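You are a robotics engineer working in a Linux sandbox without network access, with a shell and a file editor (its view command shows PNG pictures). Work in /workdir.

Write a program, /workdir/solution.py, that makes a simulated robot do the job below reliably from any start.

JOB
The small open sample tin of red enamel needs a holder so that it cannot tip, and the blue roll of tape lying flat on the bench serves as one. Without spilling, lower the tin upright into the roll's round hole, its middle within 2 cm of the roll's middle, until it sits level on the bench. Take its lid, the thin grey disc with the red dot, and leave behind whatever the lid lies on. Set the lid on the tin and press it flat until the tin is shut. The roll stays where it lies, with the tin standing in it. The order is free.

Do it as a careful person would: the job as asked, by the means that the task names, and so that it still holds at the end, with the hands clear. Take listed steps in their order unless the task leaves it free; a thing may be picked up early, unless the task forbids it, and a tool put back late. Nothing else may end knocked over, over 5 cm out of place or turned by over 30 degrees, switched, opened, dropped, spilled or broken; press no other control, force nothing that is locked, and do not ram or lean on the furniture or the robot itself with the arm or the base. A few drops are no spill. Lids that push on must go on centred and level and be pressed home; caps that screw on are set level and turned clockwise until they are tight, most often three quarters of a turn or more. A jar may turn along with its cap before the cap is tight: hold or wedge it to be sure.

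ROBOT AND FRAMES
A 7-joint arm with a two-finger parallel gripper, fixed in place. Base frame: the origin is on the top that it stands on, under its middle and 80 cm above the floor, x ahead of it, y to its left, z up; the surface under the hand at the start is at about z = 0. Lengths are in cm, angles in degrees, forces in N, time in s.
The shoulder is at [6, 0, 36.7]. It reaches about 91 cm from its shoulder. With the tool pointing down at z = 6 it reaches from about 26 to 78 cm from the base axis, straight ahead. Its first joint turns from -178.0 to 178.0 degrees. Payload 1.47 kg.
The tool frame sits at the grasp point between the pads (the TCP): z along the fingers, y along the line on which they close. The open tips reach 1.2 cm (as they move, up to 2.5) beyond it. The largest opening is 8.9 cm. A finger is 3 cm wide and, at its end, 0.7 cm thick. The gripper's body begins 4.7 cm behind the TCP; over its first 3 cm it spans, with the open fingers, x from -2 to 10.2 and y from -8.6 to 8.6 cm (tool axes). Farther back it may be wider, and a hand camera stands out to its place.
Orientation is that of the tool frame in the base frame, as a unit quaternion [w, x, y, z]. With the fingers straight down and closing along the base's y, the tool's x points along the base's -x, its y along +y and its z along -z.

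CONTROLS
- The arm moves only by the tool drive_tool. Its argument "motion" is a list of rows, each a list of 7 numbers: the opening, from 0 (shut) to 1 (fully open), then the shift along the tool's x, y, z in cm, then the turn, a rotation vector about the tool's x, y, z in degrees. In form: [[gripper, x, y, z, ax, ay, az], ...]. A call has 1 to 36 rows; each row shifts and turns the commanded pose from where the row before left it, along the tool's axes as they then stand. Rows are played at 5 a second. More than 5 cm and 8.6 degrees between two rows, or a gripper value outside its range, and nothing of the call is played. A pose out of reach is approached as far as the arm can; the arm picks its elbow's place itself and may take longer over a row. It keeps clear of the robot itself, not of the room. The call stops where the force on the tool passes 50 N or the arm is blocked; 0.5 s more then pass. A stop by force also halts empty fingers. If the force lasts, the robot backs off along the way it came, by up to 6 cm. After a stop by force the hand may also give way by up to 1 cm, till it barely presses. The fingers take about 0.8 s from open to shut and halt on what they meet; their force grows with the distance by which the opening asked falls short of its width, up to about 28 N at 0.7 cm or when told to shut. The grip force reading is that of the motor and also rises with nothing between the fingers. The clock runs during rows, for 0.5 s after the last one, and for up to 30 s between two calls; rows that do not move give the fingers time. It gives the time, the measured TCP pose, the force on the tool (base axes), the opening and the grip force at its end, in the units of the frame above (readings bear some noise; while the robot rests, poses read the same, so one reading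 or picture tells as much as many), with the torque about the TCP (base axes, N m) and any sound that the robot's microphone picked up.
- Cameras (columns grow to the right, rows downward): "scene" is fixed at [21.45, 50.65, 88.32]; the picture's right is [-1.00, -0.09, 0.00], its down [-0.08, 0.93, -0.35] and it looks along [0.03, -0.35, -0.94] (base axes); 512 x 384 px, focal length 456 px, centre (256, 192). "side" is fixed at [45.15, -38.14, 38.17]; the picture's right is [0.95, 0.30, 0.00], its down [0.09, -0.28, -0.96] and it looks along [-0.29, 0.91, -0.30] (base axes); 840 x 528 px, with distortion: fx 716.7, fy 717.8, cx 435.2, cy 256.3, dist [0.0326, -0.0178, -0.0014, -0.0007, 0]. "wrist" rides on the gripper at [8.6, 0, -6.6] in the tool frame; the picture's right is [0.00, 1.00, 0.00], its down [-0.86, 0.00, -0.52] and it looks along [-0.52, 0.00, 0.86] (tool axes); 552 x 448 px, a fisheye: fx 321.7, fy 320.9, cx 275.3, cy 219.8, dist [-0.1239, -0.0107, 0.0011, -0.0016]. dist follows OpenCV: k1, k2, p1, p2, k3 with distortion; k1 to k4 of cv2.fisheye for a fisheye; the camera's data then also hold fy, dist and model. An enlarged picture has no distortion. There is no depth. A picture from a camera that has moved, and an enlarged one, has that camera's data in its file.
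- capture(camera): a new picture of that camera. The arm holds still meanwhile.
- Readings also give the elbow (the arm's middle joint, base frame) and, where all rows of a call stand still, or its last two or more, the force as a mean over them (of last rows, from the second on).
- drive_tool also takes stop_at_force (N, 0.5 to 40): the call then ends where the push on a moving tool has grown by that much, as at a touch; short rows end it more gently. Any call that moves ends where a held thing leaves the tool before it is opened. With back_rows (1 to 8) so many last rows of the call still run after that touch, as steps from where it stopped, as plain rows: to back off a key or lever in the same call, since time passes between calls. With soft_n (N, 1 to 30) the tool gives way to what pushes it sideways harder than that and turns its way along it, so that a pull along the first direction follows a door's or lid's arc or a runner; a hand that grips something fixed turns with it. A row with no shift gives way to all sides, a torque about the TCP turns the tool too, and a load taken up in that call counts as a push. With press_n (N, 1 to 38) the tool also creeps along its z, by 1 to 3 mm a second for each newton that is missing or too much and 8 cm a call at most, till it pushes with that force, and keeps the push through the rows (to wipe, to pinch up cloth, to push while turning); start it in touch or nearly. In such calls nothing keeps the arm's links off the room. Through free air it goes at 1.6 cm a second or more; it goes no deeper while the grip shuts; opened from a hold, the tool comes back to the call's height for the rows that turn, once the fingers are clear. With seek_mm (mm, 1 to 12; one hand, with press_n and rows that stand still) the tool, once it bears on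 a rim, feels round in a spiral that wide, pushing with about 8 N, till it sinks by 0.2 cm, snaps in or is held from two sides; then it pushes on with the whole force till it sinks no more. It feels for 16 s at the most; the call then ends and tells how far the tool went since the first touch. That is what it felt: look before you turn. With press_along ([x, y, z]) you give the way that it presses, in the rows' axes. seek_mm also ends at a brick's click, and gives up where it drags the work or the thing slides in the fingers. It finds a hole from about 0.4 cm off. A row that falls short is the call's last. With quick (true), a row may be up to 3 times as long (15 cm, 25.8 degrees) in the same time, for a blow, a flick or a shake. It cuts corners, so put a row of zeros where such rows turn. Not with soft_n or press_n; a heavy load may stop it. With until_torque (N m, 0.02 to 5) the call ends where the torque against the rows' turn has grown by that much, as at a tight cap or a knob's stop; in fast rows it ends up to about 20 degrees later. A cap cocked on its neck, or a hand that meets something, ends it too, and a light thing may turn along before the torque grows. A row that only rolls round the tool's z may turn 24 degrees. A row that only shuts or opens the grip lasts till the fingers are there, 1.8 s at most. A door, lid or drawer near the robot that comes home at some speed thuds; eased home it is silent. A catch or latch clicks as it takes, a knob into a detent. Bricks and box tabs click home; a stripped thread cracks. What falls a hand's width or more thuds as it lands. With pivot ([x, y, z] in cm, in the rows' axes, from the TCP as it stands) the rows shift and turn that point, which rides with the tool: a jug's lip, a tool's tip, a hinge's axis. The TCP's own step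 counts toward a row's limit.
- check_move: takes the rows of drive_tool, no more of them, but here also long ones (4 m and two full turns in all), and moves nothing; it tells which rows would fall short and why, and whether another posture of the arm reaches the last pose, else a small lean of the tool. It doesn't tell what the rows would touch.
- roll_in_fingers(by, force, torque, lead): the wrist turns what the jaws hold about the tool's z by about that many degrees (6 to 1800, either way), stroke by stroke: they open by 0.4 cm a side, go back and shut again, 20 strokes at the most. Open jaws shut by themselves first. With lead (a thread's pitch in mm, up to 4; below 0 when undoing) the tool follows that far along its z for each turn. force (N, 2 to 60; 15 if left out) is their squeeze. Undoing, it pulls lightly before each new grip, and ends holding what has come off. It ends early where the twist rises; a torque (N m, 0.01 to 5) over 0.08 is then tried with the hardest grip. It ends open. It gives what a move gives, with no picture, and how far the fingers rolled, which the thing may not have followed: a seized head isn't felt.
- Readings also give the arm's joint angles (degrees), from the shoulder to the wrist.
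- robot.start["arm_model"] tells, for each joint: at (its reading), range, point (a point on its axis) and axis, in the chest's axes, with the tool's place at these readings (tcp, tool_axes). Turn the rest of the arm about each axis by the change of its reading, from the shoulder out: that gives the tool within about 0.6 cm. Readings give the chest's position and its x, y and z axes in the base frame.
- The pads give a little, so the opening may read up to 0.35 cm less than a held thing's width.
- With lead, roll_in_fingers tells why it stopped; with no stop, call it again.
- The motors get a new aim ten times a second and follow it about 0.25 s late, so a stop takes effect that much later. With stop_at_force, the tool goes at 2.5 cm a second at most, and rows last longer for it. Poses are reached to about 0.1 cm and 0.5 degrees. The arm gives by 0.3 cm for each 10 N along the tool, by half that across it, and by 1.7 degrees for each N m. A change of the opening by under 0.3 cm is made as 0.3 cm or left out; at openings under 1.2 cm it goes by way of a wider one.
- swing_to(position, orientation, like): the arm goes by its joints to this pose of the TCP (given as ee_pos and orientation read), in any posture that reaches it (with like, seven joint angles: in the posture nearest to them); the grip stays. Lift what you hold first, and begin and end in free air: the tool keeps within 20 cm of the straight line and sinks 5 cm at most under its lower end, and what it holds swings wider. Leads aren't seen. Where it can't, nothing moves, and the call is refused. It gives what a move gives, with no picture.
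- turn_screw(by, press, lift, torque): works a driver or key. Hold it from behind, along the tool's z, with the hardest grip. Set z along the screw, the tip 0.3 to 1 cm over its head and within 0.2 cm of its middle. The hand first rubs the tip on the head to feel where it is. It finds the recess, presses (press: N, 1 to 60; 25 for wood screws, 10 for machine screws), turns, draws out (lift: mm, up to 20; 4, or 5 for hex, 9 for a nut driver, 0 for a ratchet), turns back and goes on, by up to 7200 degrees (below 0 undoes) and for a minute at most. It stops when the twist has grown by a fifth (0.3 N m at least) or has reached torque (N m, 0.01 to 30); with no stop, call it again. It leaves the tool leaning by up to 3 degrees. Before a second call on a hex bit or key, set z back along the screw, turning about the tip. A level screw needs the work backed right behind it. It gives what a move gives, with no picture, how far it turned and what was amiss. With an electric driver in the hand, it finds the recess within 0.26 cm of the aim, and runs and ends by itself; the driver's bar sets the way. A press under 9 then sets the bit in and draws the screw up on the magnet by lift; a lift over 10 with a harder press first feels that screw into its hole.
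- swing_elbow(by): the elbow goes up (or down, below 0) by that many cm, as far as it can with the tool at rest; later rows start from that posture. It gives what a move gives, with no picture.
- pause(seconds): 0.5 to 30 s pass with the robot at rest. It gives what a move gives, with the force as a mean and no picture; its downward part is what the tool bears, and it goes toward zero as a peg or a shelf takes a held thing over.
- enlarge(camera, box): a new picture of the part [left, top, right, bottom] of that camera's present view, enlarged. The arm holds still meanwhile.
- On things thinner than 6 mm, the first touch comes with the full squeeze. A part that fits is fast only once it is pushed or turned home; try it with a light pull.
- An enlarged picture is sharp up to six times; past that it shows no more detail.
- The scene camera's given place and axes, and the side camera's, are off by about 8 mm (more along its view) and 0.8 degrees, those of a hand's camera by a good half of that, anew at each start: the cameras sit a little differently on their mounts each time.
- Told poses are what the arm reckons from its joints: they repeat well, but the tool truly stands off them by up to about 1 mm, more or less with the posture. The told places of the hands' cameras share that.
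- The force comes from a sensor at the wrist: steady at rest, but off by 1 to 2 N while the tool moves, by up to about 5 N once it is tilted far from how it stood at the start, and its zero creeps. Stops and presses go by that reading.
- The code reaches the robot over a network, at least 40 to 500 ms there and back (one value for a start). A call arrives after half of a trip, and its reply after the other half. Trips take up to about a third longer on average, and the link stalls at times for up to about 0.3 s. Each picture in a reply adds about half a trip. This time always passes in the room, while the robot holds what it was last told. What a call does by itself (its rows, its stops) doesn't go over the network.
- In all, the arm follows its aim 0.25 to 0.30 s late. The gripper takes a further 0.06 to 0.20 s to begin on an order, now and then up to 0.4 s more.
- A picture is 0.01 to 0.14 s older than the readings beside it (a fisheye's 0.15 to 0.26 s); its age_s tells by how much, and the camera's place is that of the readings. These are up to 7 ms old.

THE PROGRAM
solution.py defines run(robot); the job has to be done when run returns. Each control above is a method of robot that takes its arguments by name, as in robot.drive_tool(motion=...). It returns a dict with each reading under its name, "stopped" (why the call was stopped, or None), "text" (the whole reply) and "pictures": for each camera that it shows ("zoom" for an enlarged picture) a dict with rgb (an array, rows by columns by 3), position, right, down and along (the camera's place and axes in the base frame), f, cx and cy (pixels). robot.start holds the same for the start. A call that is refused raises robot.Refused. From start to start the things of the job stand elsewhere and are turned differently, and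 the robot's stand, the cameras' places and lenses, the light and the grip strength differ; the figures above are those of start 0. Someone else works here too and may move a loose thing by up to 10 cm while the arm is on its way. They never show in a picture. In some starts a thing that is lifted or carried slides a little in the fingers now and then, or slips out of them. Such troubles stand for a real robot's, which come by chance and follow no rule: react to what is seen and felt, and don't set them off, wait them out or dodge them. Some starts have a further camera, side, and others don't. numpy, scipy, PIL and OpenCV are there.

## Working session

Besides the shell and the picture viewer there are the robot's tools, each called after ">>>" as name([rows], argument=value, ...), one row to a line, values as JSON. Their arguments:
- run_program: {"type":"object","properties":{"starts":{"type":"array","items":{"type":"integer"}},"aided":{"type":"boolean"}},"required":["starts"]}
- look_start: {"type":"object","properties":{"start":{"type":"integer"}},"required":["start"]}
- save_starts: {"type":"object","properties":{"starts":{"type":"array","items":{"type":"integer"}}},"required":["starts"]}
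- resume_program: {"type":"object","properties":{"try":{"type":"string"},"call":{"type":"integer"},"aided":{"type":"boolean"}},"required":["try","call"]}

Start 0 reads:
t: 0.0
ee_pos: [7.04, 45.07, 32.78]
orientation: [0.0, 0.0, 1.0, 0.0]
force: [0.0, 0.0, 0.0]
wrist_torque: [0.0, 0.0, 0.0]
gripper_width: 8.87
grip_force: 0.0
joint angles: [82.9, -3.5, 5.7, 120.7, 0.4, 62.7, -91.6]
elbow: [5.9, 3.49, 66.28]
chest position: [-0.0, -0.02, 36.69]
chest axes: [[1.0, 0.0, 0.0], [0.0, 1.0, 0.0], [0.0, 0.0, 1.0]]
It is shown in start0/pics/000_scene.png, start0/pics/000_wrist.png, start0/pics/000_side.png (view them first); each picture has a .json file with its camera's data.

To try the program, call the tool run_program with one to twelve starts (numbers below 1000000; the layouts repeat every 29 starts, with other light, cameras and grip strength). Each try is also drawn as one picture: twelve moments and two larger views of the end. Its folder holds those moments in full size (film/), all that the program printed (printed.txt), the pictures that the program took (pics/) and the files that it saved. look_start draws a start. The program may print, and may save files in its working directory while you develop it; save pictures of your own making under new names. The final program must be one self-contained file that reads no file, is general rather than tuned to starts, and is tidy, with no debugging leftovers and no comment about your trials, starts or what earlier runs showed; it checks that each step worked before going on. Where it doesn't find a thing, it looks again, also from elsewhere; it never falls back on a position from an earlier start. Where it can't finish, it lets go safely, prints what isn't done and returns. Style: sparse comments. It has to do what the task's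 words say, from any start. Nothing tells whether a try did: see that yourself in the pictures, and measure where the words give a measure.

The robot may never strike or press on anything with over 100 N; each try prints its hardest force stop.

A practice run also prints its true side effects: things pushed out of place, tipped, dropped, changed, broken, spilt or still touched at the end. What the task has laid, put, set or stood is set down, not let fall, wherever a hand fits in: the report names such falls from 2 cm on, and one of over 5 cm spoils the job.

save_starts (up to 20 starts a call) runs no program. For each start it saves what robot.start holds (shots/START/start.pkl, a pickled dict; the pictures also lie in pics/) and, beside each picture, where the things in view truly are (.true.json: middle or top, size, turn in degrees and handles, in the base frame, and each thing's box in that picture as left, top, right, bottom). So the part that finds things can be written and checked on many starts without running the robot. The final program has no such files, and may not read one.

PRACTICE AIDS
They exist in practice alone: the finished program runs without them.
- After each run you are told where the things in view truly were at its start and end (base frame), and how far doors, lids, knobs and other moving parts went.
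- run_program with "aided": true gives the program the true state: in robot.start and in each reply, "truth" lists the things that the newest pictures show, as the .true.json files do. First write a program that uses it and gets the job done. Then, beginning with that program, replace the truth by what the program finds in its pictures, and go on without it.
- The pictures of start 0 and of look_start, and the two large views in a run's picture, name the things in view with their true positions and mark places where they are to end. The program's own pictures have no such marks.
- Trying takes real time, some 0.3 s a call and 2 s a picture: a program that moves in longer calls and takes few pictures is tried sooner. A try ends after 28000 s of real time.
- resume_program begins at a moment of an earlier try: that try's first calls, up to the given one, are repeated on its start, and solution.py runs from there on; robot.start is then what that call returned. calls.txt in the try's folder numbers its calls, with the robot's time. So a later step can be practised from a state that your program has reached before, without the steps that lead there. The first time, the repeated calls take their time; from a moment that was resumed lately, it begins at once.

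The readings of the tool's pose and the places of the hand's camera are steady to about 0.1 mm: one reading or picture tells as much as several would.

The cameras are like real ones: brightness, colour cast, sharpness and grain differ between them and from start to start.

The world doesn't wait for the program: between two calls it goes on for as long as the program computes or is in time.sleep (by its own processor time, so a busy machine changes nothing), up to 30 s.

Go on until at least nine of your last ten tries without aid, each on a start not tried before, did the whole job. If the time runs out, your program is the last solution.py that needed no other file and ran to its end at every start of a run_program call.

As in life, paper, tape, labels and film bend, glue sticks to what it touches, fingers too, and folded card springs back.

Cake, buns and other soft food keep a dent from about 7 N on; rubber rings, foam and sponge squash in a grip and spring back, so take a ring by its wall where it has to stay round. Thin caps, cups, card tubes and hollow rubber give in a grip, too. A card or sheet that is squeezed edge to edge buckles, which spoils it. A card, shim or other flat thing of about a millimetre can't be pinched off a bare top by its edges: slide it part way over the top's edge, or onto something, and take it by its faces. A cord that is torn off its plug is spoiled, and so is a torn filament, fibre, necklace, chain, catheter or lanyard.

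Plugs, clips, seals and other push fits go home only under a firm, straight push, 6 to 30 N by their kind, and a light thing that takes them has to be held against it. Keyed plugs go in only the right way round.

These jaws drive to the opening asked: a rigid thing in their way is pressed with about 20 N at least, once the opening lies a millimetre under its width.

```bash
cd /workdir; ls -laR . | head -50; cat start0/pics/*.json; nproc; python3 -c "import cv2, numpy, scipy; print(cv2.__version__, numpy.__version__, scipy.__version__)"; pip list 2>/dev/null
```

```text
.:
total 16
drwxr-xr-x  4 agent agent 4096 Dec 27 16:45 .
drwxr-xr-x 22 root  root  4096 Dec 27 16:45 ..
drwxr-xr-x  2 agent agent 4096 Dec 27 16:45 pics
drwxr-xr-x  3 agent agent 4096 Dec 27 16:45 start0

./pics:
total 8
drwxr-xr-x 2 agent agent 4096 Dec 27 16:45 .
drwxr-xr-x 4 agent agent 4096 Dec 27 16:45 ..

./start0:
total 12
drwxr-xr-x 3 agent agent 4096 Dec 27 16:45 .
drwxr-xr-x 4 agent agent 4096 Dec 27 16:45 ..
drwxr-xr-x 2 agent agent 4096 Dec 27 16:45 pics

./start0/pics:
total 1148
drwxr-xr-x 2 agent agent   4096 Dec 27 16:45 .
drwxr-xr-x 3 agent agent   4096 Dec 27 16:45 ..
-rw-r--r-- 1 agent agent    196 Jan  1  1970 000_scene.json
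-rw-r--r-- 1 agent agent 284880 Jan  1  1970 000_scene.png
-rw-r--r-- 1 agent agent    273 Jan  1  1970 000_side.json
-rw-r--r-- 1 agent agent 563868 Jan  1  1970 000_side.png
-rw-r--r-- 1 agent agent    267 Jan  1  1970 000_wrist.json
-rw-r--r-- 1 agent agent 301434 Jan  1  1970 000_wrist.png
{"position": [21.45, 50.65, 88.32], "right": [-0.9964, -0.0852, 0.0], "down": [-0.0797, 0.9318, -0.3542], "along": [0.0302, -0.3529, -0.9352], "f": 456.0, "cx": 256.0, "cy": 192.0, "age_s": 0.098}{"position": [45.15, -38.14, 38.17], "right": [0.9543, 0.2989, 0.0], "down": [0.0885, -0.2825, -0.9552], "along": [-0.2855, 0.9115, -0.296], "f": 716.7, "cx": 435.2, "cy": 256.3, "fy": 717.8, "dist": [0.0326, -0.0178, -0.0014, -0.0007, 0], "model": "radial", "age_s": 0.09}{"position": [-1.67, 45.08, 39.42], "right": [-0.001, 1.0, 0.0006], "down": [0.8559, 0.0005, 0.5172], "along": [0.5172, 0.001, -0.8559], "f": 321.7, "cx": 275.3, "cy": 219.8, "fy": 320.9, "dist": [-0.1239, -0.0107, 0.0011, -0.0016], "model": "fisheye", "age_s": 0.19}2
4.12.0 2.3.5 1.16.1
```

View /workdir/start0/pics/000_scene.png

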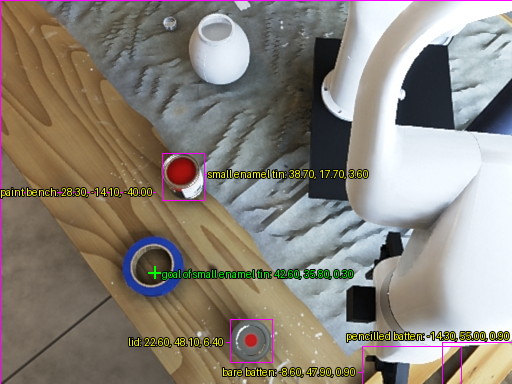

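View /workdir/start0/pics/000_wrist.png

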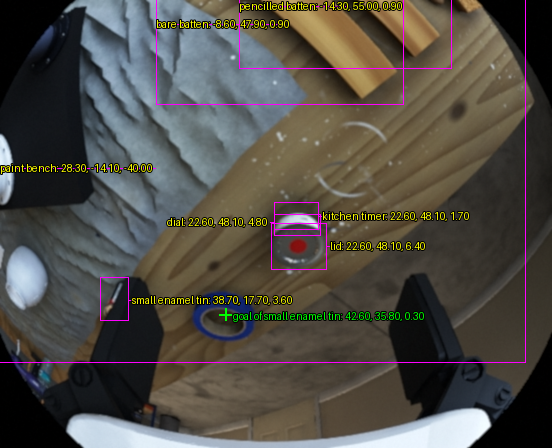

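View /workdir/start0/pics/000_side.png

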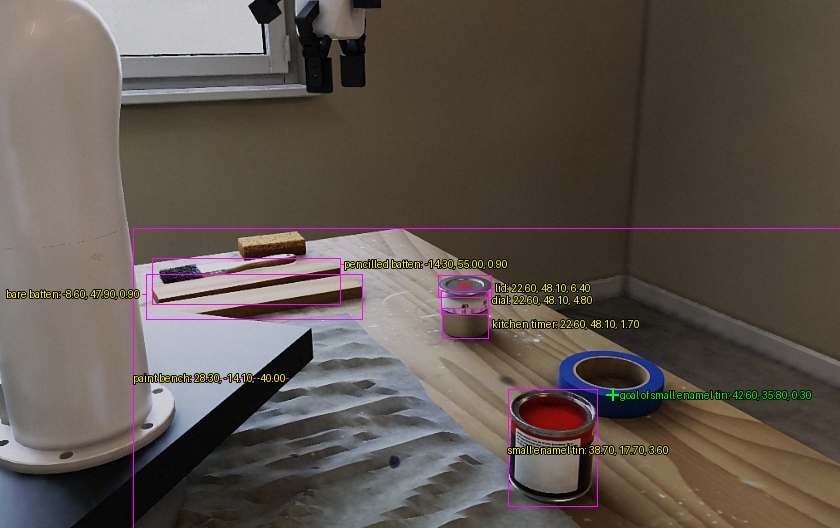

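>>> save_starts(starts=[0,1,2,3,4,5,6,7,8,9,10,11,12,13,14,15,16,17,18,19])

```text
shots/0: start.pkl, pics/000_scene.true.json, pics/000_wrist.true.json, pics/000_side.true.json
shots/1: start.pkl, pics/000_scene.true.json, pics/000_wrist.true.json, pics/000_side.true.json
shots/2: start.pkl, pics/000_scene.true.json, pics/000_wrist.true.json, pics/000_side.true.json
shots/3: start.pkl, pics/000_scene.true.json, pics/000_wrist.true.json, pics/000_side.true.json
shots/4: start.pkl, pics/000_scene.true.json, pics/000_wrist.true.json, pics/000_side.true.json
shots/5: start.pkl, pics/000_scene.true.json, pics/000_wrist.true.json, pics/000_side.true.json
shots/6: start.pkl, pics/000_scene.true.json, pics/000_wrist.true.json, pics/000_side.true.json
shots/7: start.pkl, pics/000_scene.true.json, pics/000_wrist.true.json, pics/000_side.true.json
shots/8: start.pkl, pics/000_scene.true.json, pics/000_wrist.true.json, pics/000_side.true.json
shots/9: start.pkl, pics/000_scene.true.json, pics/000_wrist.true.json, pics/000_side.true.json
shots/10: start.pkl, pics/000_scene.true.json, pics/000_wrist.true.json, pics/000_side.true.json
shots/11: start.pkl, pics/000_scene.true.json, pics/000_wrist.true.json, pics/000_side.true.json
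shots/12: start.pkl, pics/000_scene.true.json, pics/000_wrist.true.json, pics/000_side.true.json
shots/13: start.pkl, pics/000_scene.true.json, pics/000_wrist.true.json, pics/000_side.true.json
shots/14: start.pkl, pics/000_scene.true.json, pics/000_wrist.true.json, pics/000_side.true.json
shots/15: start.pkl, pics/000_scene.true.json, pics/000_wrist.true.json, pics/000_side.true.json
shots/16: start.pkl, pics/000_scene.true.json, pics/000_wrist.true.json, pics/000_side.true.json
shots/17: start.pkl, pics/000_scene.true.json, pics/000_wrist.true.json, pics/000_side.true.json
shots/18: start.pkl, pics/000_scene.true.json, pics/000_wrist.true.json, pics/000_side.true.json
shots/19: start.pkl, pics/000_scene.true.json, pics/000_wrist.true.json, pics/000_side.true.json
```

```bash
cd /workdir; ls -R shots/0 shots/1; cat shots/0/pics/000_scene.true.json; echo; cat shots/1/pics/000_wrist.true.json; echo; python3 -c "
import pickle
d=pickle.load(open('shots/0/start.pkl','rb'))
for k,v in d.items():
    if k=='pictures':
        for c,p in v.items():
            print(c,{a:(b if a!='rgb' else (b.shape,b.dtype)) for a,b in p.items()})
    else: print(k,repr(v))
"
```

```text
shots/0:
pics
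start.pkl

shots/0/pics:
000_scene.json
000_scene.png
000_scene.true.json
000_side.json
000_side.png
000_side.true.json
000_wrist.json
000_wrist.png
000_wrist.true.json

shots/1:
pics
start.pkl

shots/1/pics:
000_scene.json
000_scene.png
000_scene.true.json
000_side.json
000_side.png
000_side.true.json
000_wrist.json
000_wrist.png
000_wrist.true.json
{"time_s": 0.0, "things": [{"name": "small enamel tin", "centre": [38.7, 17.7, 3.6], "size": [7.2, 7.2, 7.1], "yaw": 118.0, "tilt": 0, "foot_top_z": [0.0, 7.2], "box": [162, 153, 204, 200]}, {"name": "paint bench", "centre": [28.3, -14.1, -40.0], "size": [200.0, 110.0, 80.0], "yaw": 135.0, "tilt": 0, "foot_top_z": [-80.0, 0.0], "box": [0, 0, 512, 384]}, {"name": "lid", "centre": [22.6, 48.1, 6.4], "size": [7.1, 7.1, 0.4], "yaw": 135.0, "tilt": 0, "foot_top_z": [6.2, 6.6], "box": [230, 319, 272, 362]}, {"name": "dial", "centre": [22.6, 48.1, 4.8], "moves": "turns", "axis": [0.0, 0.0, -1.0], "pivot": [22.6, 48.1, 3.9], "now": 0.0, "shut_open": [0.0, 355.0]}, {"name": "kitchen timer", "centre": [22.6, 48.1, 1.7], "size": [6.2, 6.2, 3.4], "yaw": 135.0, "tilt": 0, "foot_top_z": [0.0, 3.5]}, {"name": "bare batten", "centre": [-8.6, 47.9, 0.9], "size": [30.0, 6.4, 1.8], "yaw": -137.0, "tilt": 0, "foot_top_z": [0.0, 1.8], "box": [362, 346, 461, 384]}, {"name": "pencilled batten", "centre": [-14.3, 55.0, 0.9], "size": [28.0, 6.4, 1.8], "yaw": -133.0, "tilt": 0, "foot_top_z": [0.0, 1.8], "box": [442, 342, 512, 384]}]}
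{"time_s": 0.0, "things": [{"name": "small enamel tin", "centre": [31.8, 30.7, 3.6], "size": [7.2, 7.2, 7.1], "yaw": 33.0, "tilt": 0, "foot_top_z": [0.0, 7.1], "box": [323, 13, 412, 88]}, {"name": "paint bench", "centre": [28.3, -14.1, -40.0], "size": [200.0, 110.0, 80.0], "yaw": 135.0, "tilt": 0, "foot_top_z": [-80.0, 0.0], "box": [-11, 0, 562, 314]}, {"name": "masking tape", "centre": [50.7, 34.0, 1.3], "size": [11.2, 11.2, 2.5], "yaw": 135.0, "tilt": 0, "foot_top_z": [0.0, 2.5], "box": [331, 144, 413, 227]}, {"name": "lid", "centre": [22.6, 48.1, 6.4], "size": [7.1, 7.1, 0.4], "yaw": 135.0, "tilt": 0, "foot_top_z": [6.2, 6.6], "box": [446, -9, 512, 63]}, {"name": "dial", "centre": [22.6, 48.1, 4.8], "moves": "turns", "axis": [0.0, 0.0, -1.0], "pivot": [22.6, 48.1, 3.9], "now": 0.0, "shut_open": [0.0, 355.0], "box": [443, -4, 487, 48]}, {"name": "spray cup", "centre": [34.5, -12.3, 6.0], "size": [13.1, 13.1, 11.9], "yaw": 135.0, "tilt": 0, "foot_top_z": [0.0, 12.0], "box": [0, 41, 106, 165]}, {"name": "kitchen timer", "centre": [22.6, 48.1, 1.7], "size": [6.2, 6.2, 3.4], "yaw": 135.0, "tilt": 0, "foot_top_z": [0.0, 3.5], "box": [433, -5, 482, 49]}]}
stopped None
text 't: 0.0\nee_pos: [7.04, 45.07, 32.78]\norientation: [0.0, 0.0, 1.0, 0.0]\nforce: [0.0, 0.0, 0.0]\nwrist_torque: [0.0, 0.0, 0.0]\ngripper_width: 8.87\ngrip_force: 0.0\njoint angles: [82.9, -3.5, 5.7, 120.7, 0.4, 62.7, -91.6]\nelbow: [5.9, 3.49, 66.28]\nchest position: [-0.0, -0.02, 36.69]\nchest axes: [[1.0, 0.0, 0.0], [0.0, 1.0, 0.0], [0.0, 0.0, 1.0]]'
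t 0.0
ee_pos [7.04, 45.07, 32.78]
orientation [0.0, 0.0, 1.0, 0.0]
force [0.0, 0.0, 0.0]
wrist_torque [0.0, 0.0, 0.0]
gripper_width 8.87
grip_force 0.0
joint angles [82.9, -3.5, 5.7, 120.7, 0.4, 62.7, -91.6]
elbow [5.9, 3.49, 66.28]
chest position [-0.0, -0.02, 36.69]
chest axes [[1.0, 0.0, 0.0], [0.0, 1.0, 0.0], [0.0, 0.0, 1.0]]
scene {'position': array([21.45, 50.65, 88.32]), 'right': array([-0.9964, -0.0852,  0.    ]), 'down': array([-0.0797,  0.9318, -0.3542]), 'along': array([ 0.0302, -0.3529, -0.9352]), 'f': 456.0, 'cx': 256.0, 'cy': 192.0, 'age_s': 0.098, 'rgb': ((384, 512, 3), dtype('uint8'))}
wrist {'position': array([-1.67, 45.08, 39.42]), 'right': array([-1.e-03,  1.e+00,  6.e-04]), 'down': array([8.559e-01, 5.000e-04, 5.172e-01]), 'along': array([ 0.5172,  0.001 , -0.8559]), 'f': 321.7, 'cx': 275.3, 'cy': 219.8, 'fy': 320.9, 'dist': array([-0.1239, -0.0107,  0.0011, -0.0016]), 'model': 'fisheye', 'age_s': 0.19, 'rgb': ((448, 552, 3), dtype('uint8'))}
side {'position': array([ 45.15, -38.14,  38.17]), 'right': array([0.9543, 0.2989, 0.    ]), 'down': array([ 0.0885, -0.2825, -0.9552]), 'along': array([-0.2855,  0.9115, -0.296 ]), 'f': 716.7, 'cx': 435.2, 'cy': 256.3, 'fy': 717.8, 'dist': array([ 0.0326, -0.0178, -0.0014, -0.0007,  0.    ]), 'model': 'radial', 'age_s': 0.09, 'rgb': ((528, 840, 3), dtype('uint8'))}
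arm_model {'at': [82.89, -3.46, 5.66, 120.74, 0.38, 62.69, -91.6], 'range': [[-175.0, 175.0], [-116.0, 118.0], [-175.0, 175.0], [-3.0, 181.0], [-175.0, 175.0], [-95.0, 178.0], [-175.0, 175.0]], 'point': [[6.0, 0.0, 0.0], [6.0, 0.0, 0.0], [5.78, -1.76, 29.25], [5.91, 3.48, 29.57], [6.83, 37.46, 20.75], [6.83, 37.46, 20.75], [7.05, 45.06, 11.05]], 'axis': [[0.0, 0.0, 1.0], [-0.9923, 0.1238, 0.0], [-0.0075, -0.0599, 0.9982], [-0.9997, 0.0255, -0.006], [0.0254, 0.8883, -0.4586], [-0.9996, 0.0285, -0.0001], [0.0001, 0.0003, -1.0]], 'slides': [False, False, False, False, False, False, False], 'tcp': [7.05, 45.07, -3.93], 'tool_axes': [[-1.0, 0.0005, -0.0001], [0.0005, 1.0, 0.0003], [0.0001, 0.0003, -1.0]]}
```

>>> save_starts(starts=[20,21,22,23,24,25,26,27,28,29,30,31,32,33,34,35,36,37,38,39])

```text
shots/20: start.pkl, pics/000_scene.true.json, pics/000_wrist.true.json, pics/000_side.true.json
shots/21: start.pkl, pics/000_scene.true.json, pics/000_wrist.true.json, pics/000_side.true.json
shots/22: start.pkl, pics/000_scene.true.json, pics/000_wrist.true.json, pics/000_side.true.json
shots/23: start.pkl, pics/000_scene.true.json, pics/000_wrist.true.json, pics/000_side.true.json
shots/24: start.pkl, pics/000_scene.true.json, pics/000_wrist.true.json, pics/000_side.true.json
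shots/25: start.pkl, pics/000_scene.true.json, pics/000_wrist.true.json, pics/000_side.true.json
shots/26: start.pkl, pics/000_scene.true.json, pics/000_wrist.true.json, pics/000_side.true.json
shots/27: start.pkl, pics/000_scene.true.json, pics/000_wrist.true.json, pics/000_side.true.json
shots/28: start.pkl, pics/000_scene.true.json, pics/000_wrist.true.json, pics/000_side.true.json
shots/29: start.pkl, pics/000_scene.true.json, pics/000_wrist.true.json, pics/000_side.true.json
shots/30: start.pkl, pics/000_scene.true.json, pics/000_wrist.true.json, pics/000_side.true.json
shots/31: start.pkl, pics/000_scene.true.json, pics/000_wrist.true.json, pics/000_side.true.json
shots/32: start.pkl, pics/000_scene.true.json, pics/000_wrist.true.json, pics/000_side.true.json
shots/33: start.pkl, pics/000_scene.true.json, pics/000_wrist.true.json, pics/000_side.true.json
shots/34: start.pkl, pics/000_scene.true.json, pics/000_wrist.true.json, pics/000_side.true.json
shots/35: start.pkl, pics/000_scene.true.json, pics/000_wrist.true.json, pics/000_side.true.json
shots/36: start.pkl, pics/000_scene.true.json, pics/000_wrist.true.json, pics/000_side.true.json
shots/37: start.pkl, pics/000_scene.true.json, pics/000_wrist.true.json, pics/000_side.true.json
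shots/38: start.pkl, pics/000_scene.true.json, pics/000_wrist.true.json, pics/000_side.true.json
shots/39: start.pkl, pics/000_scene.true.json, pics/000_wrist.true.json, pics/000_side.true.json
```

```bash
cd /workdir; mkdir -p dev; cat > dev/summ.py <<'E'
import pickle,json,glob,os,sys
import numpy as np
for s in sorted(int(x) for x in os.listdir('shots')):
    d=pickle.load(open(f'shots/{s}/start.pkl','rb'))
    th={}
    for f in glob.glob(f'shots/{s}/pics/*.true.json'):
        for t in json.load(open(f))['things']:
            th.setdefault(t['name'],t)
    print(s,d['ee_pos'],d['orientation'],list(d['pictures']),'scene',d['pictures']['scene']['position'],d['pictures']['scene']['f'],d['pictures']['scene']['rgb'].shape, d['pictures']['wrist']['rgb'].shape)
    print('    ','; '.join(f"{n} {t['centre']} {t.get('size','')}" for n,t in th.items() if n not in ('bare batten','pencilled batten')))
E
python3 dev/summ.py
```

```text
0 [7.04, 45.07, 32.78] [0.0, 0.0, 1.0, 0.0] ['scene', 'wrist', 'side'] scene [21.45 50.65 88.32] 456.0 (384, 512, 3) (448, 552, 3)
     small enamel tin [38.7, 17.7, 3.6] [7.2, 7.2, 7.1]; paint bench [28.3, -14.1, -40.0] [200.0, 110.0, 80.0]; lid [22.6, 48.1, 6.4] [7.1, 7.1, 0.4]; dial [22.6, 48.1, 4.8] ; kitchen timer [22.6, 48.1, 1.7] [6.2, 6.2, 3.4]
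1 [41.35, 20.76, 31.79] [0.0, 0.0, 1.0, 0.0] ['scene', 'wrist', 'side'] scene [47.79 44.43 87.45] 466.5 (384, 512, 3) (448, 552, 3)
     small enamel tin [31.8, 30.7, 3.6] [7.2, 7.2, 7.1]; paint bench [28.3, -14.1, -40.0] [200.0, 110.0, 80.0]; masking tape [50.7, 34.0, 1.3] [11.2, 11.2, 2.5]; lid [22.6, 48.1, 6.4] [7.1, 7.1, 0.4]; dial [22.6, 48.1, 4.8] ; spray cup [34.5, -12.3, 6.0] [13.1, 13.1, 11.9]; kitchen timer [22.6, 48.1, 1.7] [6.2, 6.2, 3.4]
2 [46.25, 0.16, 27.27] [0.0, -0.001, 1.0, 0.0] ['scene', 'wrist', 'side'] scene [ 31.63  42.46 104.74] 486.1 (384, 512, 3) (448, 552, 3)
     small enamel tin [67.7, 12.6, 3.6] [7.2, 7.2, 7.1]; paint bench [28.3, -14.1, -40.0] [200.0, 110.0, 80.0]; spray cup [34.5, -12.3, 6.0] [13.1, 13.1, 11.9]; water bottle cap [47.6, -22.2, 0.6] [3.0, 3.0, 1.0]; masking tape [37.2, 24.7, 1.3] [11.2, 11.2, 2.5]; dust sheet [19.4, -23.0, 0.0] ; paint can key [45.0, -35.7, 0.3] [12.5, 3.5, 0.5]
3 [13.64, 34.51, 30.26] [0.0, 0.0, 1.0, 0.0] ['scene', 'wrist', 'side'] scene [62.11 30.75 98.51] 462.1 (384, 512, 3) (448, 552, 3)
     small enamel tin [62.9, 13.3, 3.6] [7.2, 7.2, 7.1]; paint bench [28.3, -14.1, -40.0] [200.0, 110.0, 80.0]; lid [22.6, 48.1, 6.4] [7.1, 7.1, 0.4]; dial [22.6, 48.1, 4.8] ; kitchen timer [22.6, 48.1, 1.7] [6.2, 6.2, 3.4]; masking tape [43.5, 22.4, 1.3] [11.2, 11.2, 2.5]
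4 [29.31, 37.54, 26.49] [0.0, 0.0, 1.0, 0.0] ['scene', 'wrist', 'side'] scene [ 63.35  42.58 119.36] 527.5 (384, 512, 3) (448, 552, 3)
     small enamel tin [42.6, 25.3, 3.6] [7.2, 7.2, 7.1]; paint bench [28.3, -14.1, -40.0] [200.0, 110.0, 80.0]; lid [22.6, 48.1, 6.4] [7.1, 7.1, 0.4]; dial [22.6, 48.1, 4.8] ; masking tape [25.9, 32.3, 1.3] [11.2, 11.2, 2.5]; kitchen timer [22.6, 48.1, 1.7] [6.2, 6.2, 3.4]
5 [47.41, 24.6, 29.13] [0.0, 0.0, 1.0, 0.0] ['scene', 'wrist', 'side'] scene [16.58 38.06 93.28] 527.5 (384, 512, 3) (448, 552, 3)
     small enamel tin [47.4, 32.2, 3.6] [7.2, 7.2, 7.1]; paint bench [28.3, -21.2, -40.0] [200.0, 110.0, 80.0]; masking tape [31.9, 24.3, 1.3] [11.2, 11.2, 2.5]; lid [22.6, 41.0, 6.4] [7.1, 7.1, 0.4]; dial [22.6, 41.0, 4.8] ; kitchen timer [22.6, 41.0, 1.7] [6.2, 6.2, 3.4]
6 [20.19, 33.78, 35.38] [0.001, -0.002, 1.0, 0.0] ['scene', 'wrist', 'side'] scene [ 29.8   45.39 103.45] 487.5 (384, 512, 3) (448, 552, 3)
     small enamel tin [69.1, 12.7, 3.6] [7.2, 7.2, 7.1]; paint bench [28.3, -14.1, -40.0] [200.0, 110.0, 80.0]; lid [22.6, 48.1, 6.4] [7.1, 7.1, 0.4]; dial [22.6, 48.1, 4.8] ; masking tape [31.6, 40.5, 1.3] [11.2, 11.2, 2.5]; kitchen timer [22.6, 48.1, 1.7] [6.2, 6.2, 3.4]
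7 [43.38, 21.44, 29.32] [0.0, 0.0, 1.0, -0.002] ['scene', 'wrist', 'side'] scene [ 99.88  -0.82 125.18] 527.5 (384, 512, 3) (448, 552, 3)
     small enamel tin [64.2, -24.0, 3.6] [7.2, 7.2, 7.1]; paint bench [35.0, 15.0, -40.0] [200.0, 110.0, 80.0]; spray cup [31.9, 9.3, 6.0] [13.1, 13.1, 11.9]; dust sheet [35.0, 27.5, 0.0] ; primer can [27.3, 45.3, 9.4] [16.7, 16.4, 18.8]; water bottle cap [15.6, 7.0, 0.6] [3.0, 3.0, 1.0]; primer can lid [54.7, 51.5, 0.5] [16.8, 16.8, 0.9]
8 [19.1, 32.84, 29.91] [0.0, -0.001, 1.0, 0.0] ['scene', 'wrist', 'side'] scene [ 28.13  51.14 103.78] 498.8 (384, 512, 3) (448, 552, 3)
     small enamel tin [71.3, 12.3, 3.6] [7.2, 7.2, 7.1]; paint bench [28.3, -14.1, -40.0] [200.0, 110.0, 80.0]; lid [22.6, 48.1, 6.4] [7.1, 7.1, 0.4]; dial [22.6, 48.1, 4.8] ; kitchen timer [22.6, 48.1, 1.7] [6.2, 6.2, 3.4]; masking tape [44.0, 24.9, 1.3] [11.2, 11.2, 2.5]
9 [21.33, 45.4, 34.89] [0.0, 0.0, 1.0, 0.0] ['scene', 'wrist', 'side'] scene [ 37.75  41.42 131.64] 527.5 (384, 512, 3) (448, 552, 3)
     small enamel tin [44.2, 4.9, 3.6] [7.2, 7.2, 7.1]; paint bench [24.7, -17.7, -40.0] [200.0, 110.0, 80.0]; lid [19.1, 44.5, 6.4] [7.1, 7.1, 0.4]; dial [19.1, 44.5, 4.8] ; kitchen timer [19.1, 44.5, 1.7] [6.2, 6.2, 3.4]; masking tape [24.3, 54.2, 1.3] [11.2, 11.2, 2.5]
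10 [42.75, 28.74, 32.81] [-0.001, -0.001, 1.0, 0.0] ['scene', 'wrist', 'side'] scene [ 51.92  12.29 135.86] 521.6 (384, 512, 3) (448, 552, 3)
     small enamel tin [59.8, 10.3, 3.6] [7.2, 7.2, 7.1]; paint bench [31.8, -17.7, -40.0] [200.0, 110.0, 80.0]; masking tape [41.8, 17.2, 1.3] [11.2, 11.2, 2.5]; lid [26.2, 44.5, 6.4] [7.1, 7.1, 0.4]; dial [26.2, 44.5, 4.8] ; kitchen timer [26.2, 44.5, 1.7] [6.2, 6.2, 3.4]
11 [47.02, 24.03, 31.96] [0.0, 0.0, 1.0, 0.0] ['scene', 'wrist', 'side'] scene [ 54.5   26.41 128.46] 527.5 (384, 512, 3) (448, 552, 3)
     small enamel tin [51.7, 19.6, 3.6] [7.2, 7.2, 7.1]; paint bench [28.3, -14.1, -40.0] [200.0, 110.0, 80.0]; masking tape [38.1, 33.2, 1.3] [11.2, 11.2, 2.5]; lid [22.6, 48.1, 6.4] [7.1, 7.1, 0.4]; dial [22.6, 48.1, 4.8] 
12 [42.29, 32.59, 34.91] [0.0, 0.0, 1.0, 0.0] ['scene', 'wrist', 'side'] scene [ 24.29  46.24 142.04] 527.5 (384, 512, 3) (448, 552, 3)
     small enamel tin [72.4, 14.3, 3.6] [7.2, 7.2, 7.1]; paint bench [28.3, -14.1, -40.0] [200.0, 110.0, 80.0]; masking tape [32.6, 24.1, 1.3] [11.2, 11.2, 2.5]; lid [22.6, 48.1, 6.4] [7.1, 7.1, 0.4]; dial [22.6, 48.1, 4.8] ; kitchen timer [22.6, 48.1, 1.7] [6.2, 6.2, 3.4]
13 [22.83, 31.15, 33.84] [0.0, 0.001, 1.0, 0.0] ['scene', 'wrist', 'side'] scene [53.3  30.11 91.98] 527.5 (384, 512, 3) (448, 552, 3)
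     small enamel tin [50.6, 27.4, 3.6] [7.2, 7.2, 7.1]; paint bench [28.3, -14.1, -40.0] [200.0, 110.0, 80.0]; lid [22.6, 48.1, 6.4] [7.1, 7.1, 0.4]; dial [22.6, 48.1, 4.8] ; kitchen timer [22.6, 48.1, 1.7] [6.2, 6.2, 3.4]; masking tape [38.7, 22.1, 1.3] [11.2, 11.2, 2.5]
14 [32.32, 30.08, 29.45] [0.0, 0.0, 1.0, 0.0] ['scene', 'wrist', 'side'] scene [46.01 30.03 98.15] 426.6 (384, 512, 3) (448, 552, 3)
     small enamel tin [56.1, 24.7, 3.6] [7.2, 7.2, 7.1]; paint bench [31.8, -17.7, -40.0] [200.0, 110.0, 80.0]; lid [26.2, 44.5, 6.4] [7.1, 7.1, 0.4]; masking tape [30.3, 23.0, 1.3] [11.2, 11.2, 2.5]; dial [26.2, 44.5, 4.8] ; kitchen timer [26.2, 44.5, 1.7] [6.2, 6.2, 3.4]
15 [34.76, 27.08, 26.93] [-0.001, 0.0, 1.0, 0.0] ['scene', 'wrist', 'side'] scene [54.88  8.49 97.85] 394.3 (384, 512, 3) (448, 552, 3)
     small enamel tin [63.4, 19.9, 3.6] [7.2, 7.2, 7.1]; paint bench [28.3, -14.1, -40.0] [200.0, 110.0, 80.0]; masking tape [39.1, 24.3, 1.3] [11.2, 11.2, 2.5]; lid [22.6, 48.1, 6.4] [7.1, 7.1, 0.4]; dial [22.6, 48.1, 4.8] ; kitchen timer [22.6, 48.1, 1.7] [6.2, 6.2, 3.4]
16 [52.95, 7.05, 24.84] [0.0, 0.0, 1.0, 0.0] ['scene', 'wrist', 'side'] scene [ 27.06 -37.59  95.47] 463.7 (384, 512, 3) (448, 552, 3)
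     small enamel tin [36.6, -32.9, 3.6] [7.2, 7.2, 7.1]; paint bench [35.0, 15.0, -40.0] [200.0, 110.0, 80.0]; spray cup [31.9, 9.3, 6.0] [13.1, 13.1, 11.9]; dust sheet [35.0, 27.5, 0.0] ; masking tape [73.9, -14.5, 1.3] [11.2, 11.2, 2.5]
17 [17.07, 35.1, 32.04] [0.0, 0.0, 1.0, 0.0] ['scene', 'wrist', 'side'] scene [ 54.82  19.87 102.04] 405.6 (384, 512, 3) (448, 552, 3)
     small enamel tin [67.6, 18.8, 3.6] [7.2, 7.2, 7.1]; paint bench [31.8, -17.7, -40.0] [200.0, 110.0, 80.0]; lid [26.2, 44.5, 6.4] [7.1, 7.1, 0.4]; dial [26.2, 44.5, 4.8] ; kitchen timer [26.2, 44.5, 1.7] [6.2, 6.2, 3.4]; masking tape [43.0, 19.9, 1.3] [11.2, 11.2, 2.5]
18 [29.41, 29.0, 34.03] [0.002, -0.001, 1.0, 0.0] ['scene', 'wrist', 'side'] scene [ 45.71  25.44 125.31] 527.5 (384, 512, 3) (448, 552, 3)
     small enamel tin [43.8, 21.0, 3.6] [7.2, 7.2, 7.1]; paint bench [28.3, -14.1, -40.0] [200.0, 110.0, 80.0]; lid [22.6, 48.1, 6.4] [7.1, 7.1, 0.4]; masking tape [27.9, 39.3, 1.3] [11.2, 11.2, 2.5]; dial [22.6, 48.1, 4.8] ; kitchen timer [22.6, 48.1, 1.7] [6.2, 6.2, 3.4]
19 [39.75, -24.1, 25.51] [-0.001, 0.0, 1.0, 0.0] ['scene', 'wrist', 'side'] scene [19.13 32.7  97.75] 478.8 (384, 512, 3) (448, 552, 3)
     small enamel tin [52.4, 1.2, 3.6] [7.2, 7.2, 7.1]; paint bench [28.3, -28.3, -40.0] [200.0, 110.0, 80.0]; spray cup [34.5, -26.5, 6.0] [13.1, 13.1, 11.9]; water bottle cap [47.6, -36.3, 0.6] [3.0, 3.0, 1.0]; dust sheet [19.4, -37.1, 0.0] ; paint can key [45.0, -49.9, 0.3] [12.5, 3.5, 0.5]; stir stick [38.8, -54.9, 0.2] [30.5, 2.8, 0.4]
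20 [42.2, 3.7, 30.96] [0.0, 0.001, 1.0, 0.0] ['scene', 'wrist', 'side'] scene [43.96 33.76 96.54] 483.8 (384, 512, 3) (448, 552, 3)
     small enamel tin [49.2, 1.2, 3.6] [7.2, 7.2, 7.1]; paint bench [28.3, -21.2, -40.0] [200.0, 110.0, 80.0]; masking tape [48.0, 18.7, 1.3] [11.2, 11.2, 2.5]; spray cup [34.5, -19.4, 6.0] [13.1, 13.1, 11.9]
21 [20.38, 36.43, 27.66] [0.0, 0.0, 1.0, -0.001] ['scene', 'wrist', 'side'] scene [34.55 31.51 88.26] 527.5 (384, 512, 3) (448, 552, 3)
     small enamel tin [29.3, 28.5, 3.6] [7.2, 7.2, 7.1]; paint bench [28.3, -14.1, -40.0] [200.0, 110.0, 80.0]; lid [22.6, 48.1, 6.4] [7.1, 7.1, 0.4]; dial [22.6, 48.1, 4.8] ; kitchen timer [22.6, 48.1, 1.7] [6.2, 6.2, 3.4]; masking tape [38.3, 43.4, 1.3] [11.2, 11.2, 2.5]
22 [42.05, 15.21, 25.73] [0.0, 0.0, 1.0, -0.001] ['scene', 'wrist', 'side'] scene [59.26 -2.03 94.97] 527.5 (384, 512, 3) (448, 552, 3)
     small enamel tin [59.4, -28.1, 3.6] [7.2, 7.2, 7.1]; paint bench [35.0, 15.0, -40.0] [200.0, 110.0, 80.0]; spray cup [31.9, 9.3, 6.0] [13.1, 13.1, 11.9]; dust sheet [35.0, 27.5, 0.0] ; water bottle cap [15.6, 7.0, 0.6] [3.0, 3.0, 1.0]; primer can [27.3, 45.3, 9.4] [16.7, 16.4, 18.8]; paint can key [7.9, 18.4, 0.3] [12.5, 3.5, 0.5]; stir stick [8.7, 26.4, 0.2] [30.5, 2.8, 0.4]
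23 [38.33, 14.54, 29.2] [0.0, 0.0, 1.0, 0.0] ['scene', 'wrist', 'side'] scene [ 34.48  18.26 102.85] 465.7 (384, 512, 3) (448, 552, 3)
     small enamel tin [63.7, 15.3, 3.6] [7.2, 7.2, 7.1]; paint bench [28.3, -14.1, -40.0] [200.0, 110.0, 80.0]; masking tape [54.8, 24.1, 1.3] [11.2, 11.2, 2.5]; spray cup [34.5, -12.3, 6.0] [13.1, 13.1, 11.9]; lid [22.6, 48.1, 6.4] [7.1, 7.1, 0.4]; dial [22.6, 48.1, 4.8] 
24 [44.79, -15.69, 33.37] [0.0, 0.0, 1.0, -0.001] ['scene', 'wrist', 'side'] scene [59.86  1.49 91.53] 513.0 (384, 512, 3) (448, 552, 3)
     small enamel tin [57.1, -18.6, 3.6] [7.2, 7.2, 7.1]; paint bench [35.0, 15.0, -40.0] [200.0, 110.0, 80.0]; spray cup [31.9, 9.3, 6.0] [13.1, 13.1, 11.9]
25 [37.03, 13.03, 24.99] [0.002, -0.003, 1.0, -0.001] ['scene', 'wrist', 'side'] scene [10.31 46.51 92.17] 511.0 (384, 512, 3) (448, 552, 3)
     small enamel tin [55.9, 24.5, 3.6] [7.2, 7.2, 7.1]; paint bench [31.8, -17.7, -40.0] [200.0, 110.0, 80.0]; masking tape [34.2, 27.9, 1.3] [11.2, 11.2, 2.5]; spray cup [38.0, -15.9, 6.0] [13.1, 13.1, 11.9]; lid [26.2, 44.5, 6.4] [7.1, 7.1, 0.4]; dial [26.2, 44.5, 4.8] ; kitchen timer [26.2, 44.5, 1.7] [6.2, 6.2, 3.4]
26 [44.68, 12.04, 32.03] [0.0, 0.0, 1.0, 0.0] ['scene', 'wrist', 'side'] scene [-3.51 35.1  94.41] 376.8 (384, 512, 3) (448, 552, 3)
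     small enamel tin [46.2, 3.3, 3.6] [7.2, 7.2, 7.1]; paint bench [24.7, -17.7, -40.0] [200.0, 110.0, 80.0]; masking tape [38.2, 21.4, 1.3] [11.2, 11.2, 2.5]; spray cup [30.9, -15.9, 6.0] [13.1, 13.1, 11.9]
27 [7.18, -36.59, 26.94] [0.0, 0.001, 1.0, 0.0] ['scene', 'wrist', 'side'] scene [ 62.17 -28.83 102.51] 316.0 (384, 512, 3) (448, 552, 3)
     small enamel tin [28.7, -35.1, 3.6] [7.2, 7.2, 7.1]; paint bench [35.0, 15.0, -40.0] [200.0, 110.0, 80.0]
28 [42.01, 9.48, 34.38] [0.0, 0.0, 1.0, 0.0] ['scene', 'wrist', 'side'] scene [-0.13 18.95 94.45] 490.1 (384, 512, 3) (448, 552, 3)
     small enamel tin [44.3, 9.3, 3.6] [7.2, 7.2, 7.1]; paint bench [24.7, -17.7, -40.0] [200.0, 110.0, 80.0]; masking tape [34.0, 21.0, 1.3] [11.2, 11.2, 2.5]; spray cup [30.9, -15.9, 6.0] [13.1, 13.1, 11.9]
29 [46.1, 27.09, 29.99] [0.0, 0.002, 1.0, 0.001] ['scene', 'wrist', 'side'] scene [10.15 19.35 88.53] 527.5 (384, 512, 3) (448, 552, 3)
     small enamel tin [38.7, 17.7, 3.6] [7.2, 7.2, 7.1]; paint bench [28.3, -14.1, -40.0] [200.0, 110.0, 80.0]; masking tape [42.6, 35.8, 1.3] [11.2, 11.2, 2.5]; lid [22.6, 48.1, 6.4] [7.1, 7.1, 0.4]; dial [22.6, 48.1, 4.8] ; kitchen timer [22.6, 48.1, 1.7] [6.2, 6.2, 3.4]
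30 [41.79, 6.55, 33.35] [0.0, 0.0, 1.0, 0.0] ['scene', 'wrist', 'side'] scene [20.1  30.89 90.09] 527.5 (384, 512, 3) (448, 552, 3)
     small enamel tin [31.8, 30.7, 3.6] [7.2, 7.2, 7.1]; paint bench [28.3, -14.1, -40.0] [200.0, 110.0, 80.0]; spray cup [34.5, -12.3, 6.0] [13.1, 13.1, 11.9]; masking tape [50.7, 34.0, 1.3] [11.2, 11.2, 2.5]; water bottle cap [47.6, -22.2, 0.6] [3.0, 3.0, 1.0]
31 [38.13, 30.55, 27.3] [0.0, 0.0, 1.0, 0.0] ['scene', 'wrist', 'side'] scene [ 47.02  22.71 105.81] 331.3 (384, 512, 3) (448, 552, 3)
     small enamel tin [67.7, 12.6, 3.6] [7.2, 7.2, 7.1]; paint bench [28.3, -14.1, -40.0] [200.0, 110.0, 80.0]; masking tape [37.2, 24.7, 1.3] [11.2, 11.2, 2.5]; lid [22.6, 48.1, 6.4] [7.1, 7.1, 0.4]; dial [22.6, 48.1, 4.8] ; kitchen timer [22.6, 48.1, 1.7] [6.2, 6.2, 3.4]
32 [21.01, 29.69, 32.98] [0.0, 0.0, 1.0, 0.0] ['scene', 'wrist', 'side'] scene [50.96 50.9  97.8 ] 450.8 (384, 512, 3) (448, 552, 3)
     small enamel tin [62.9, 13.3, 3.6] [7.2, 7.2, 7.1]; paint bench [28.3, -14.1, -40.0] [200.0, 110.0, 80.0]; lid [22.6, 48.1, 6.4] [7.1, 7.1, 0.4]; dial [22.6, 48.1, 4.8] ; kitchen timer [22.6, 48.1, 1.7] [6.2, 6.2, 3.4]; masking tape [43.5, 22.4, 1.3] [11.2, 11.2, 2.5]
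33 [15.21, 41.76, 33.99] [0.0, 0.0, 1.0, 0.0] ['scene', 'wrist', 'side'] scene [ 31.59  26.85 128.1 ] 527.5 (384, 512, 3) (448, 552, 3)
     small enamel tin [42.6, 25.3, 3.6] [7.2, 7.2, 7.1]; paint bench [28.3, -14.1, -40.0] [200.0, 110.0, 80.0]; lid [22.6, 48.1, 6.4] [7.1, 7.1, 0.4]; dial [22.6, 48.1, 4.8] ; kitchen timer [22.6, 48.1, 1.7] [6.2, 6.2, 3.4]; masking tape [25.9, 32.3, 1.3] [11.2, 11.2, 2.5]
34 [43.7, -0.4, 34.58] [-0.001, 0.0, 1.0, -0.001] ['scene', 'wrist', 'side'] scene [43.65 36.08 91.99] 450.7 (384, 512, 3) (448, 552, 3)
     small enamel tin [47.4, 32.2, 3.6] [7.2, 7.2, 7.1]; paint bench [28.3, -21.2, -40.0] [200.0, 110.0, 80.0]; spray cup [34.5, -19.4, 6.0] [13.1, 13.1, 11.9]; masking tape [31.9, 24.3, 1.3] [11.2, 11.2, 2.5]; water bottle cap [47.6, -29.3, 0.6] [3.0, 3.0, 1.0]
35 [30.65, 31.46, 29.72] [0.0, 0.0, 1.0, 0.0] ['scene', 'wrist', 'side'] scene [ 26.12  41.51 103.87] 427.6 (384, 512, 3) (448, 552, 3)
     small enamel tin [69.1, 12.7, 3.6] [7.2, 7.2, 7.1]; paint bench [28.3, -14.1, -40.0] [200.0, 110.0, 80.0]; lid [22.6, 48.1, 6.4] [7.1, 7.1, 0.4]; masking tape [31.6, 40.5, 1.3] [11.2, 11.2, 2.5]; dial [22.6, 48.1, 4.8] ; kitchen timer [22.6, 48.1, 1.7] [6.2, 6.2, 3.4]
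36 [31.55, -42.5, 29.5] [0.0, 0.0, 1.0, 0.0] ['scene', 'wrist', 'side'] scene [64.52 -9.77 95.04] 527.5 (384, 512, 3) (448, 552, 3)
     small enamel tin [64.2, -24.0, 3.6] [7.2, 7.2, 7.1]; paint bench [35.0, 15.0, -40.0] [200.0, 110.0, 80.0]
37 [24.5, 33.67, 26.08] [0.0, 0.0, 1.0, 0.0] ['scene', 'wrist', 'side'] scene [ 49.07   5.69 105.14] 457.6 (384, 512, 3) (448, 552, 3)
     small enamel tin [71.3, 12.3, 3.6] [7.2, 7.2, 7.1]; paint bench [28.3, -14.1, -40.0] [200.0, 110.0, 80.0]; lid [22.6, 48.1, 6.4] [7.1, 7.1, 0.4]; dial [22.6, 48.1, 4.8] ; kitchen timer [22.6, 48.1, 1.7] [6.2, 6.2, 3.4]; masking tape [44.0, 24.9, 1.3] [11.2, 11.2, 2.5]
38 [29.03, 27.35, 24.74] [0.0, 0.0, 1.0, 0.0] ['scene', 'wrist', 'side'] scene [44.96 32.34 95.69] 489.8 (384, 512, 3) (448, 552, 3)
     small enamel tin [44.2, 4.9, 3.6] [7.2, 7.2, 7.1]; paint bench [24.7, -17.7, -40.0] [200.0, 110.0, 80.0]; lid [19.1, 44.5, 6.4] [7.1, 7.1, 0.4]; dial [19.1, 44.5, 4.8] ; kitchen timer [19.1, 44.5, 1.7] [6.2, 6.2, 3.4]; masking tape [24.3, 54.2, 1.3] [11.2, 11.2, 2.5]
39 [41.19, 14.28, 27.17] [0.0, 0.0, 1.0, 0.0] ['scene', 'wrist', 'side'] scene [63.78 26.47 96.21] 407.2 (384, 512, 3) (448, 552, 3)
     small enamel tin [59.8, 10.3, 3.6] [7.2, 7.2, 7.1]; paint bench [31.8, -17.7, -40.0] [200.0, 110.0, 80.0]; masking tape [41.8, 17.2, 1.3] [11.2, 11.2, 2.5]; spray cup [38.0, -15.9, 6.0] [13.1, 13.1, 11.9]; lid [26.2, 44.5, 6.4] [7.1, 7.1, 0.4]; dial [26.2, 44.5, 4.8] ; kitchen timer [26.2, 44.5, 1.7] [6.2, 6.2, 3.4]
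```

```bash
cd /workdir; cat > dev/mont.py <<'E'
import sys,pickle,cv2,numpy as np
def mont(ims,cols,w=None):
    h0=max(i.shape[0] for i in ims); w0=max(i.shape[1] for i in ims)
    rows=(len(ims)+cols-1)//cols
    M=np.zeros((rows*h0,cols*w0,3),np.uint8)
    for k,i in enumerate(ims):
        r,c=divmod(k,cols); M[r*h0:r*h0+i.shape[0],c*w0:c*w0+i.shape[1]]=i
    if w: M=cv2.resize(M,(w,int(M.shape[0]*w/M.shape[1])),interpolation=cv2.INTER_AREA)
    return M
if __name__=='__main__':
    cam=sys.argv[1]; a,b=int(sys.argv[2]),int(sys.argv[3])
    ims=[]
    for s in range(a,b):
        d=pickle.load(open(f'shots/{s}/start.pkl','rb'))
        i=d['pictures'][cam]['rgb'][:,:,::-1].copy()
        cv2.putText(i,str(s),(5,25),0,0.9,(0,255,255),2)
        ims.append(i)
    cv2.imwrite(f'dev/m.png',mont(ims,4,2000))
E
python3 dev/mont.py scene 0 16; cp dev/m.png dev/m1.png;python3 dev/mont.py scene 16 32; cp dev/m.png dev/m2.png
```

```text
(no output)
```

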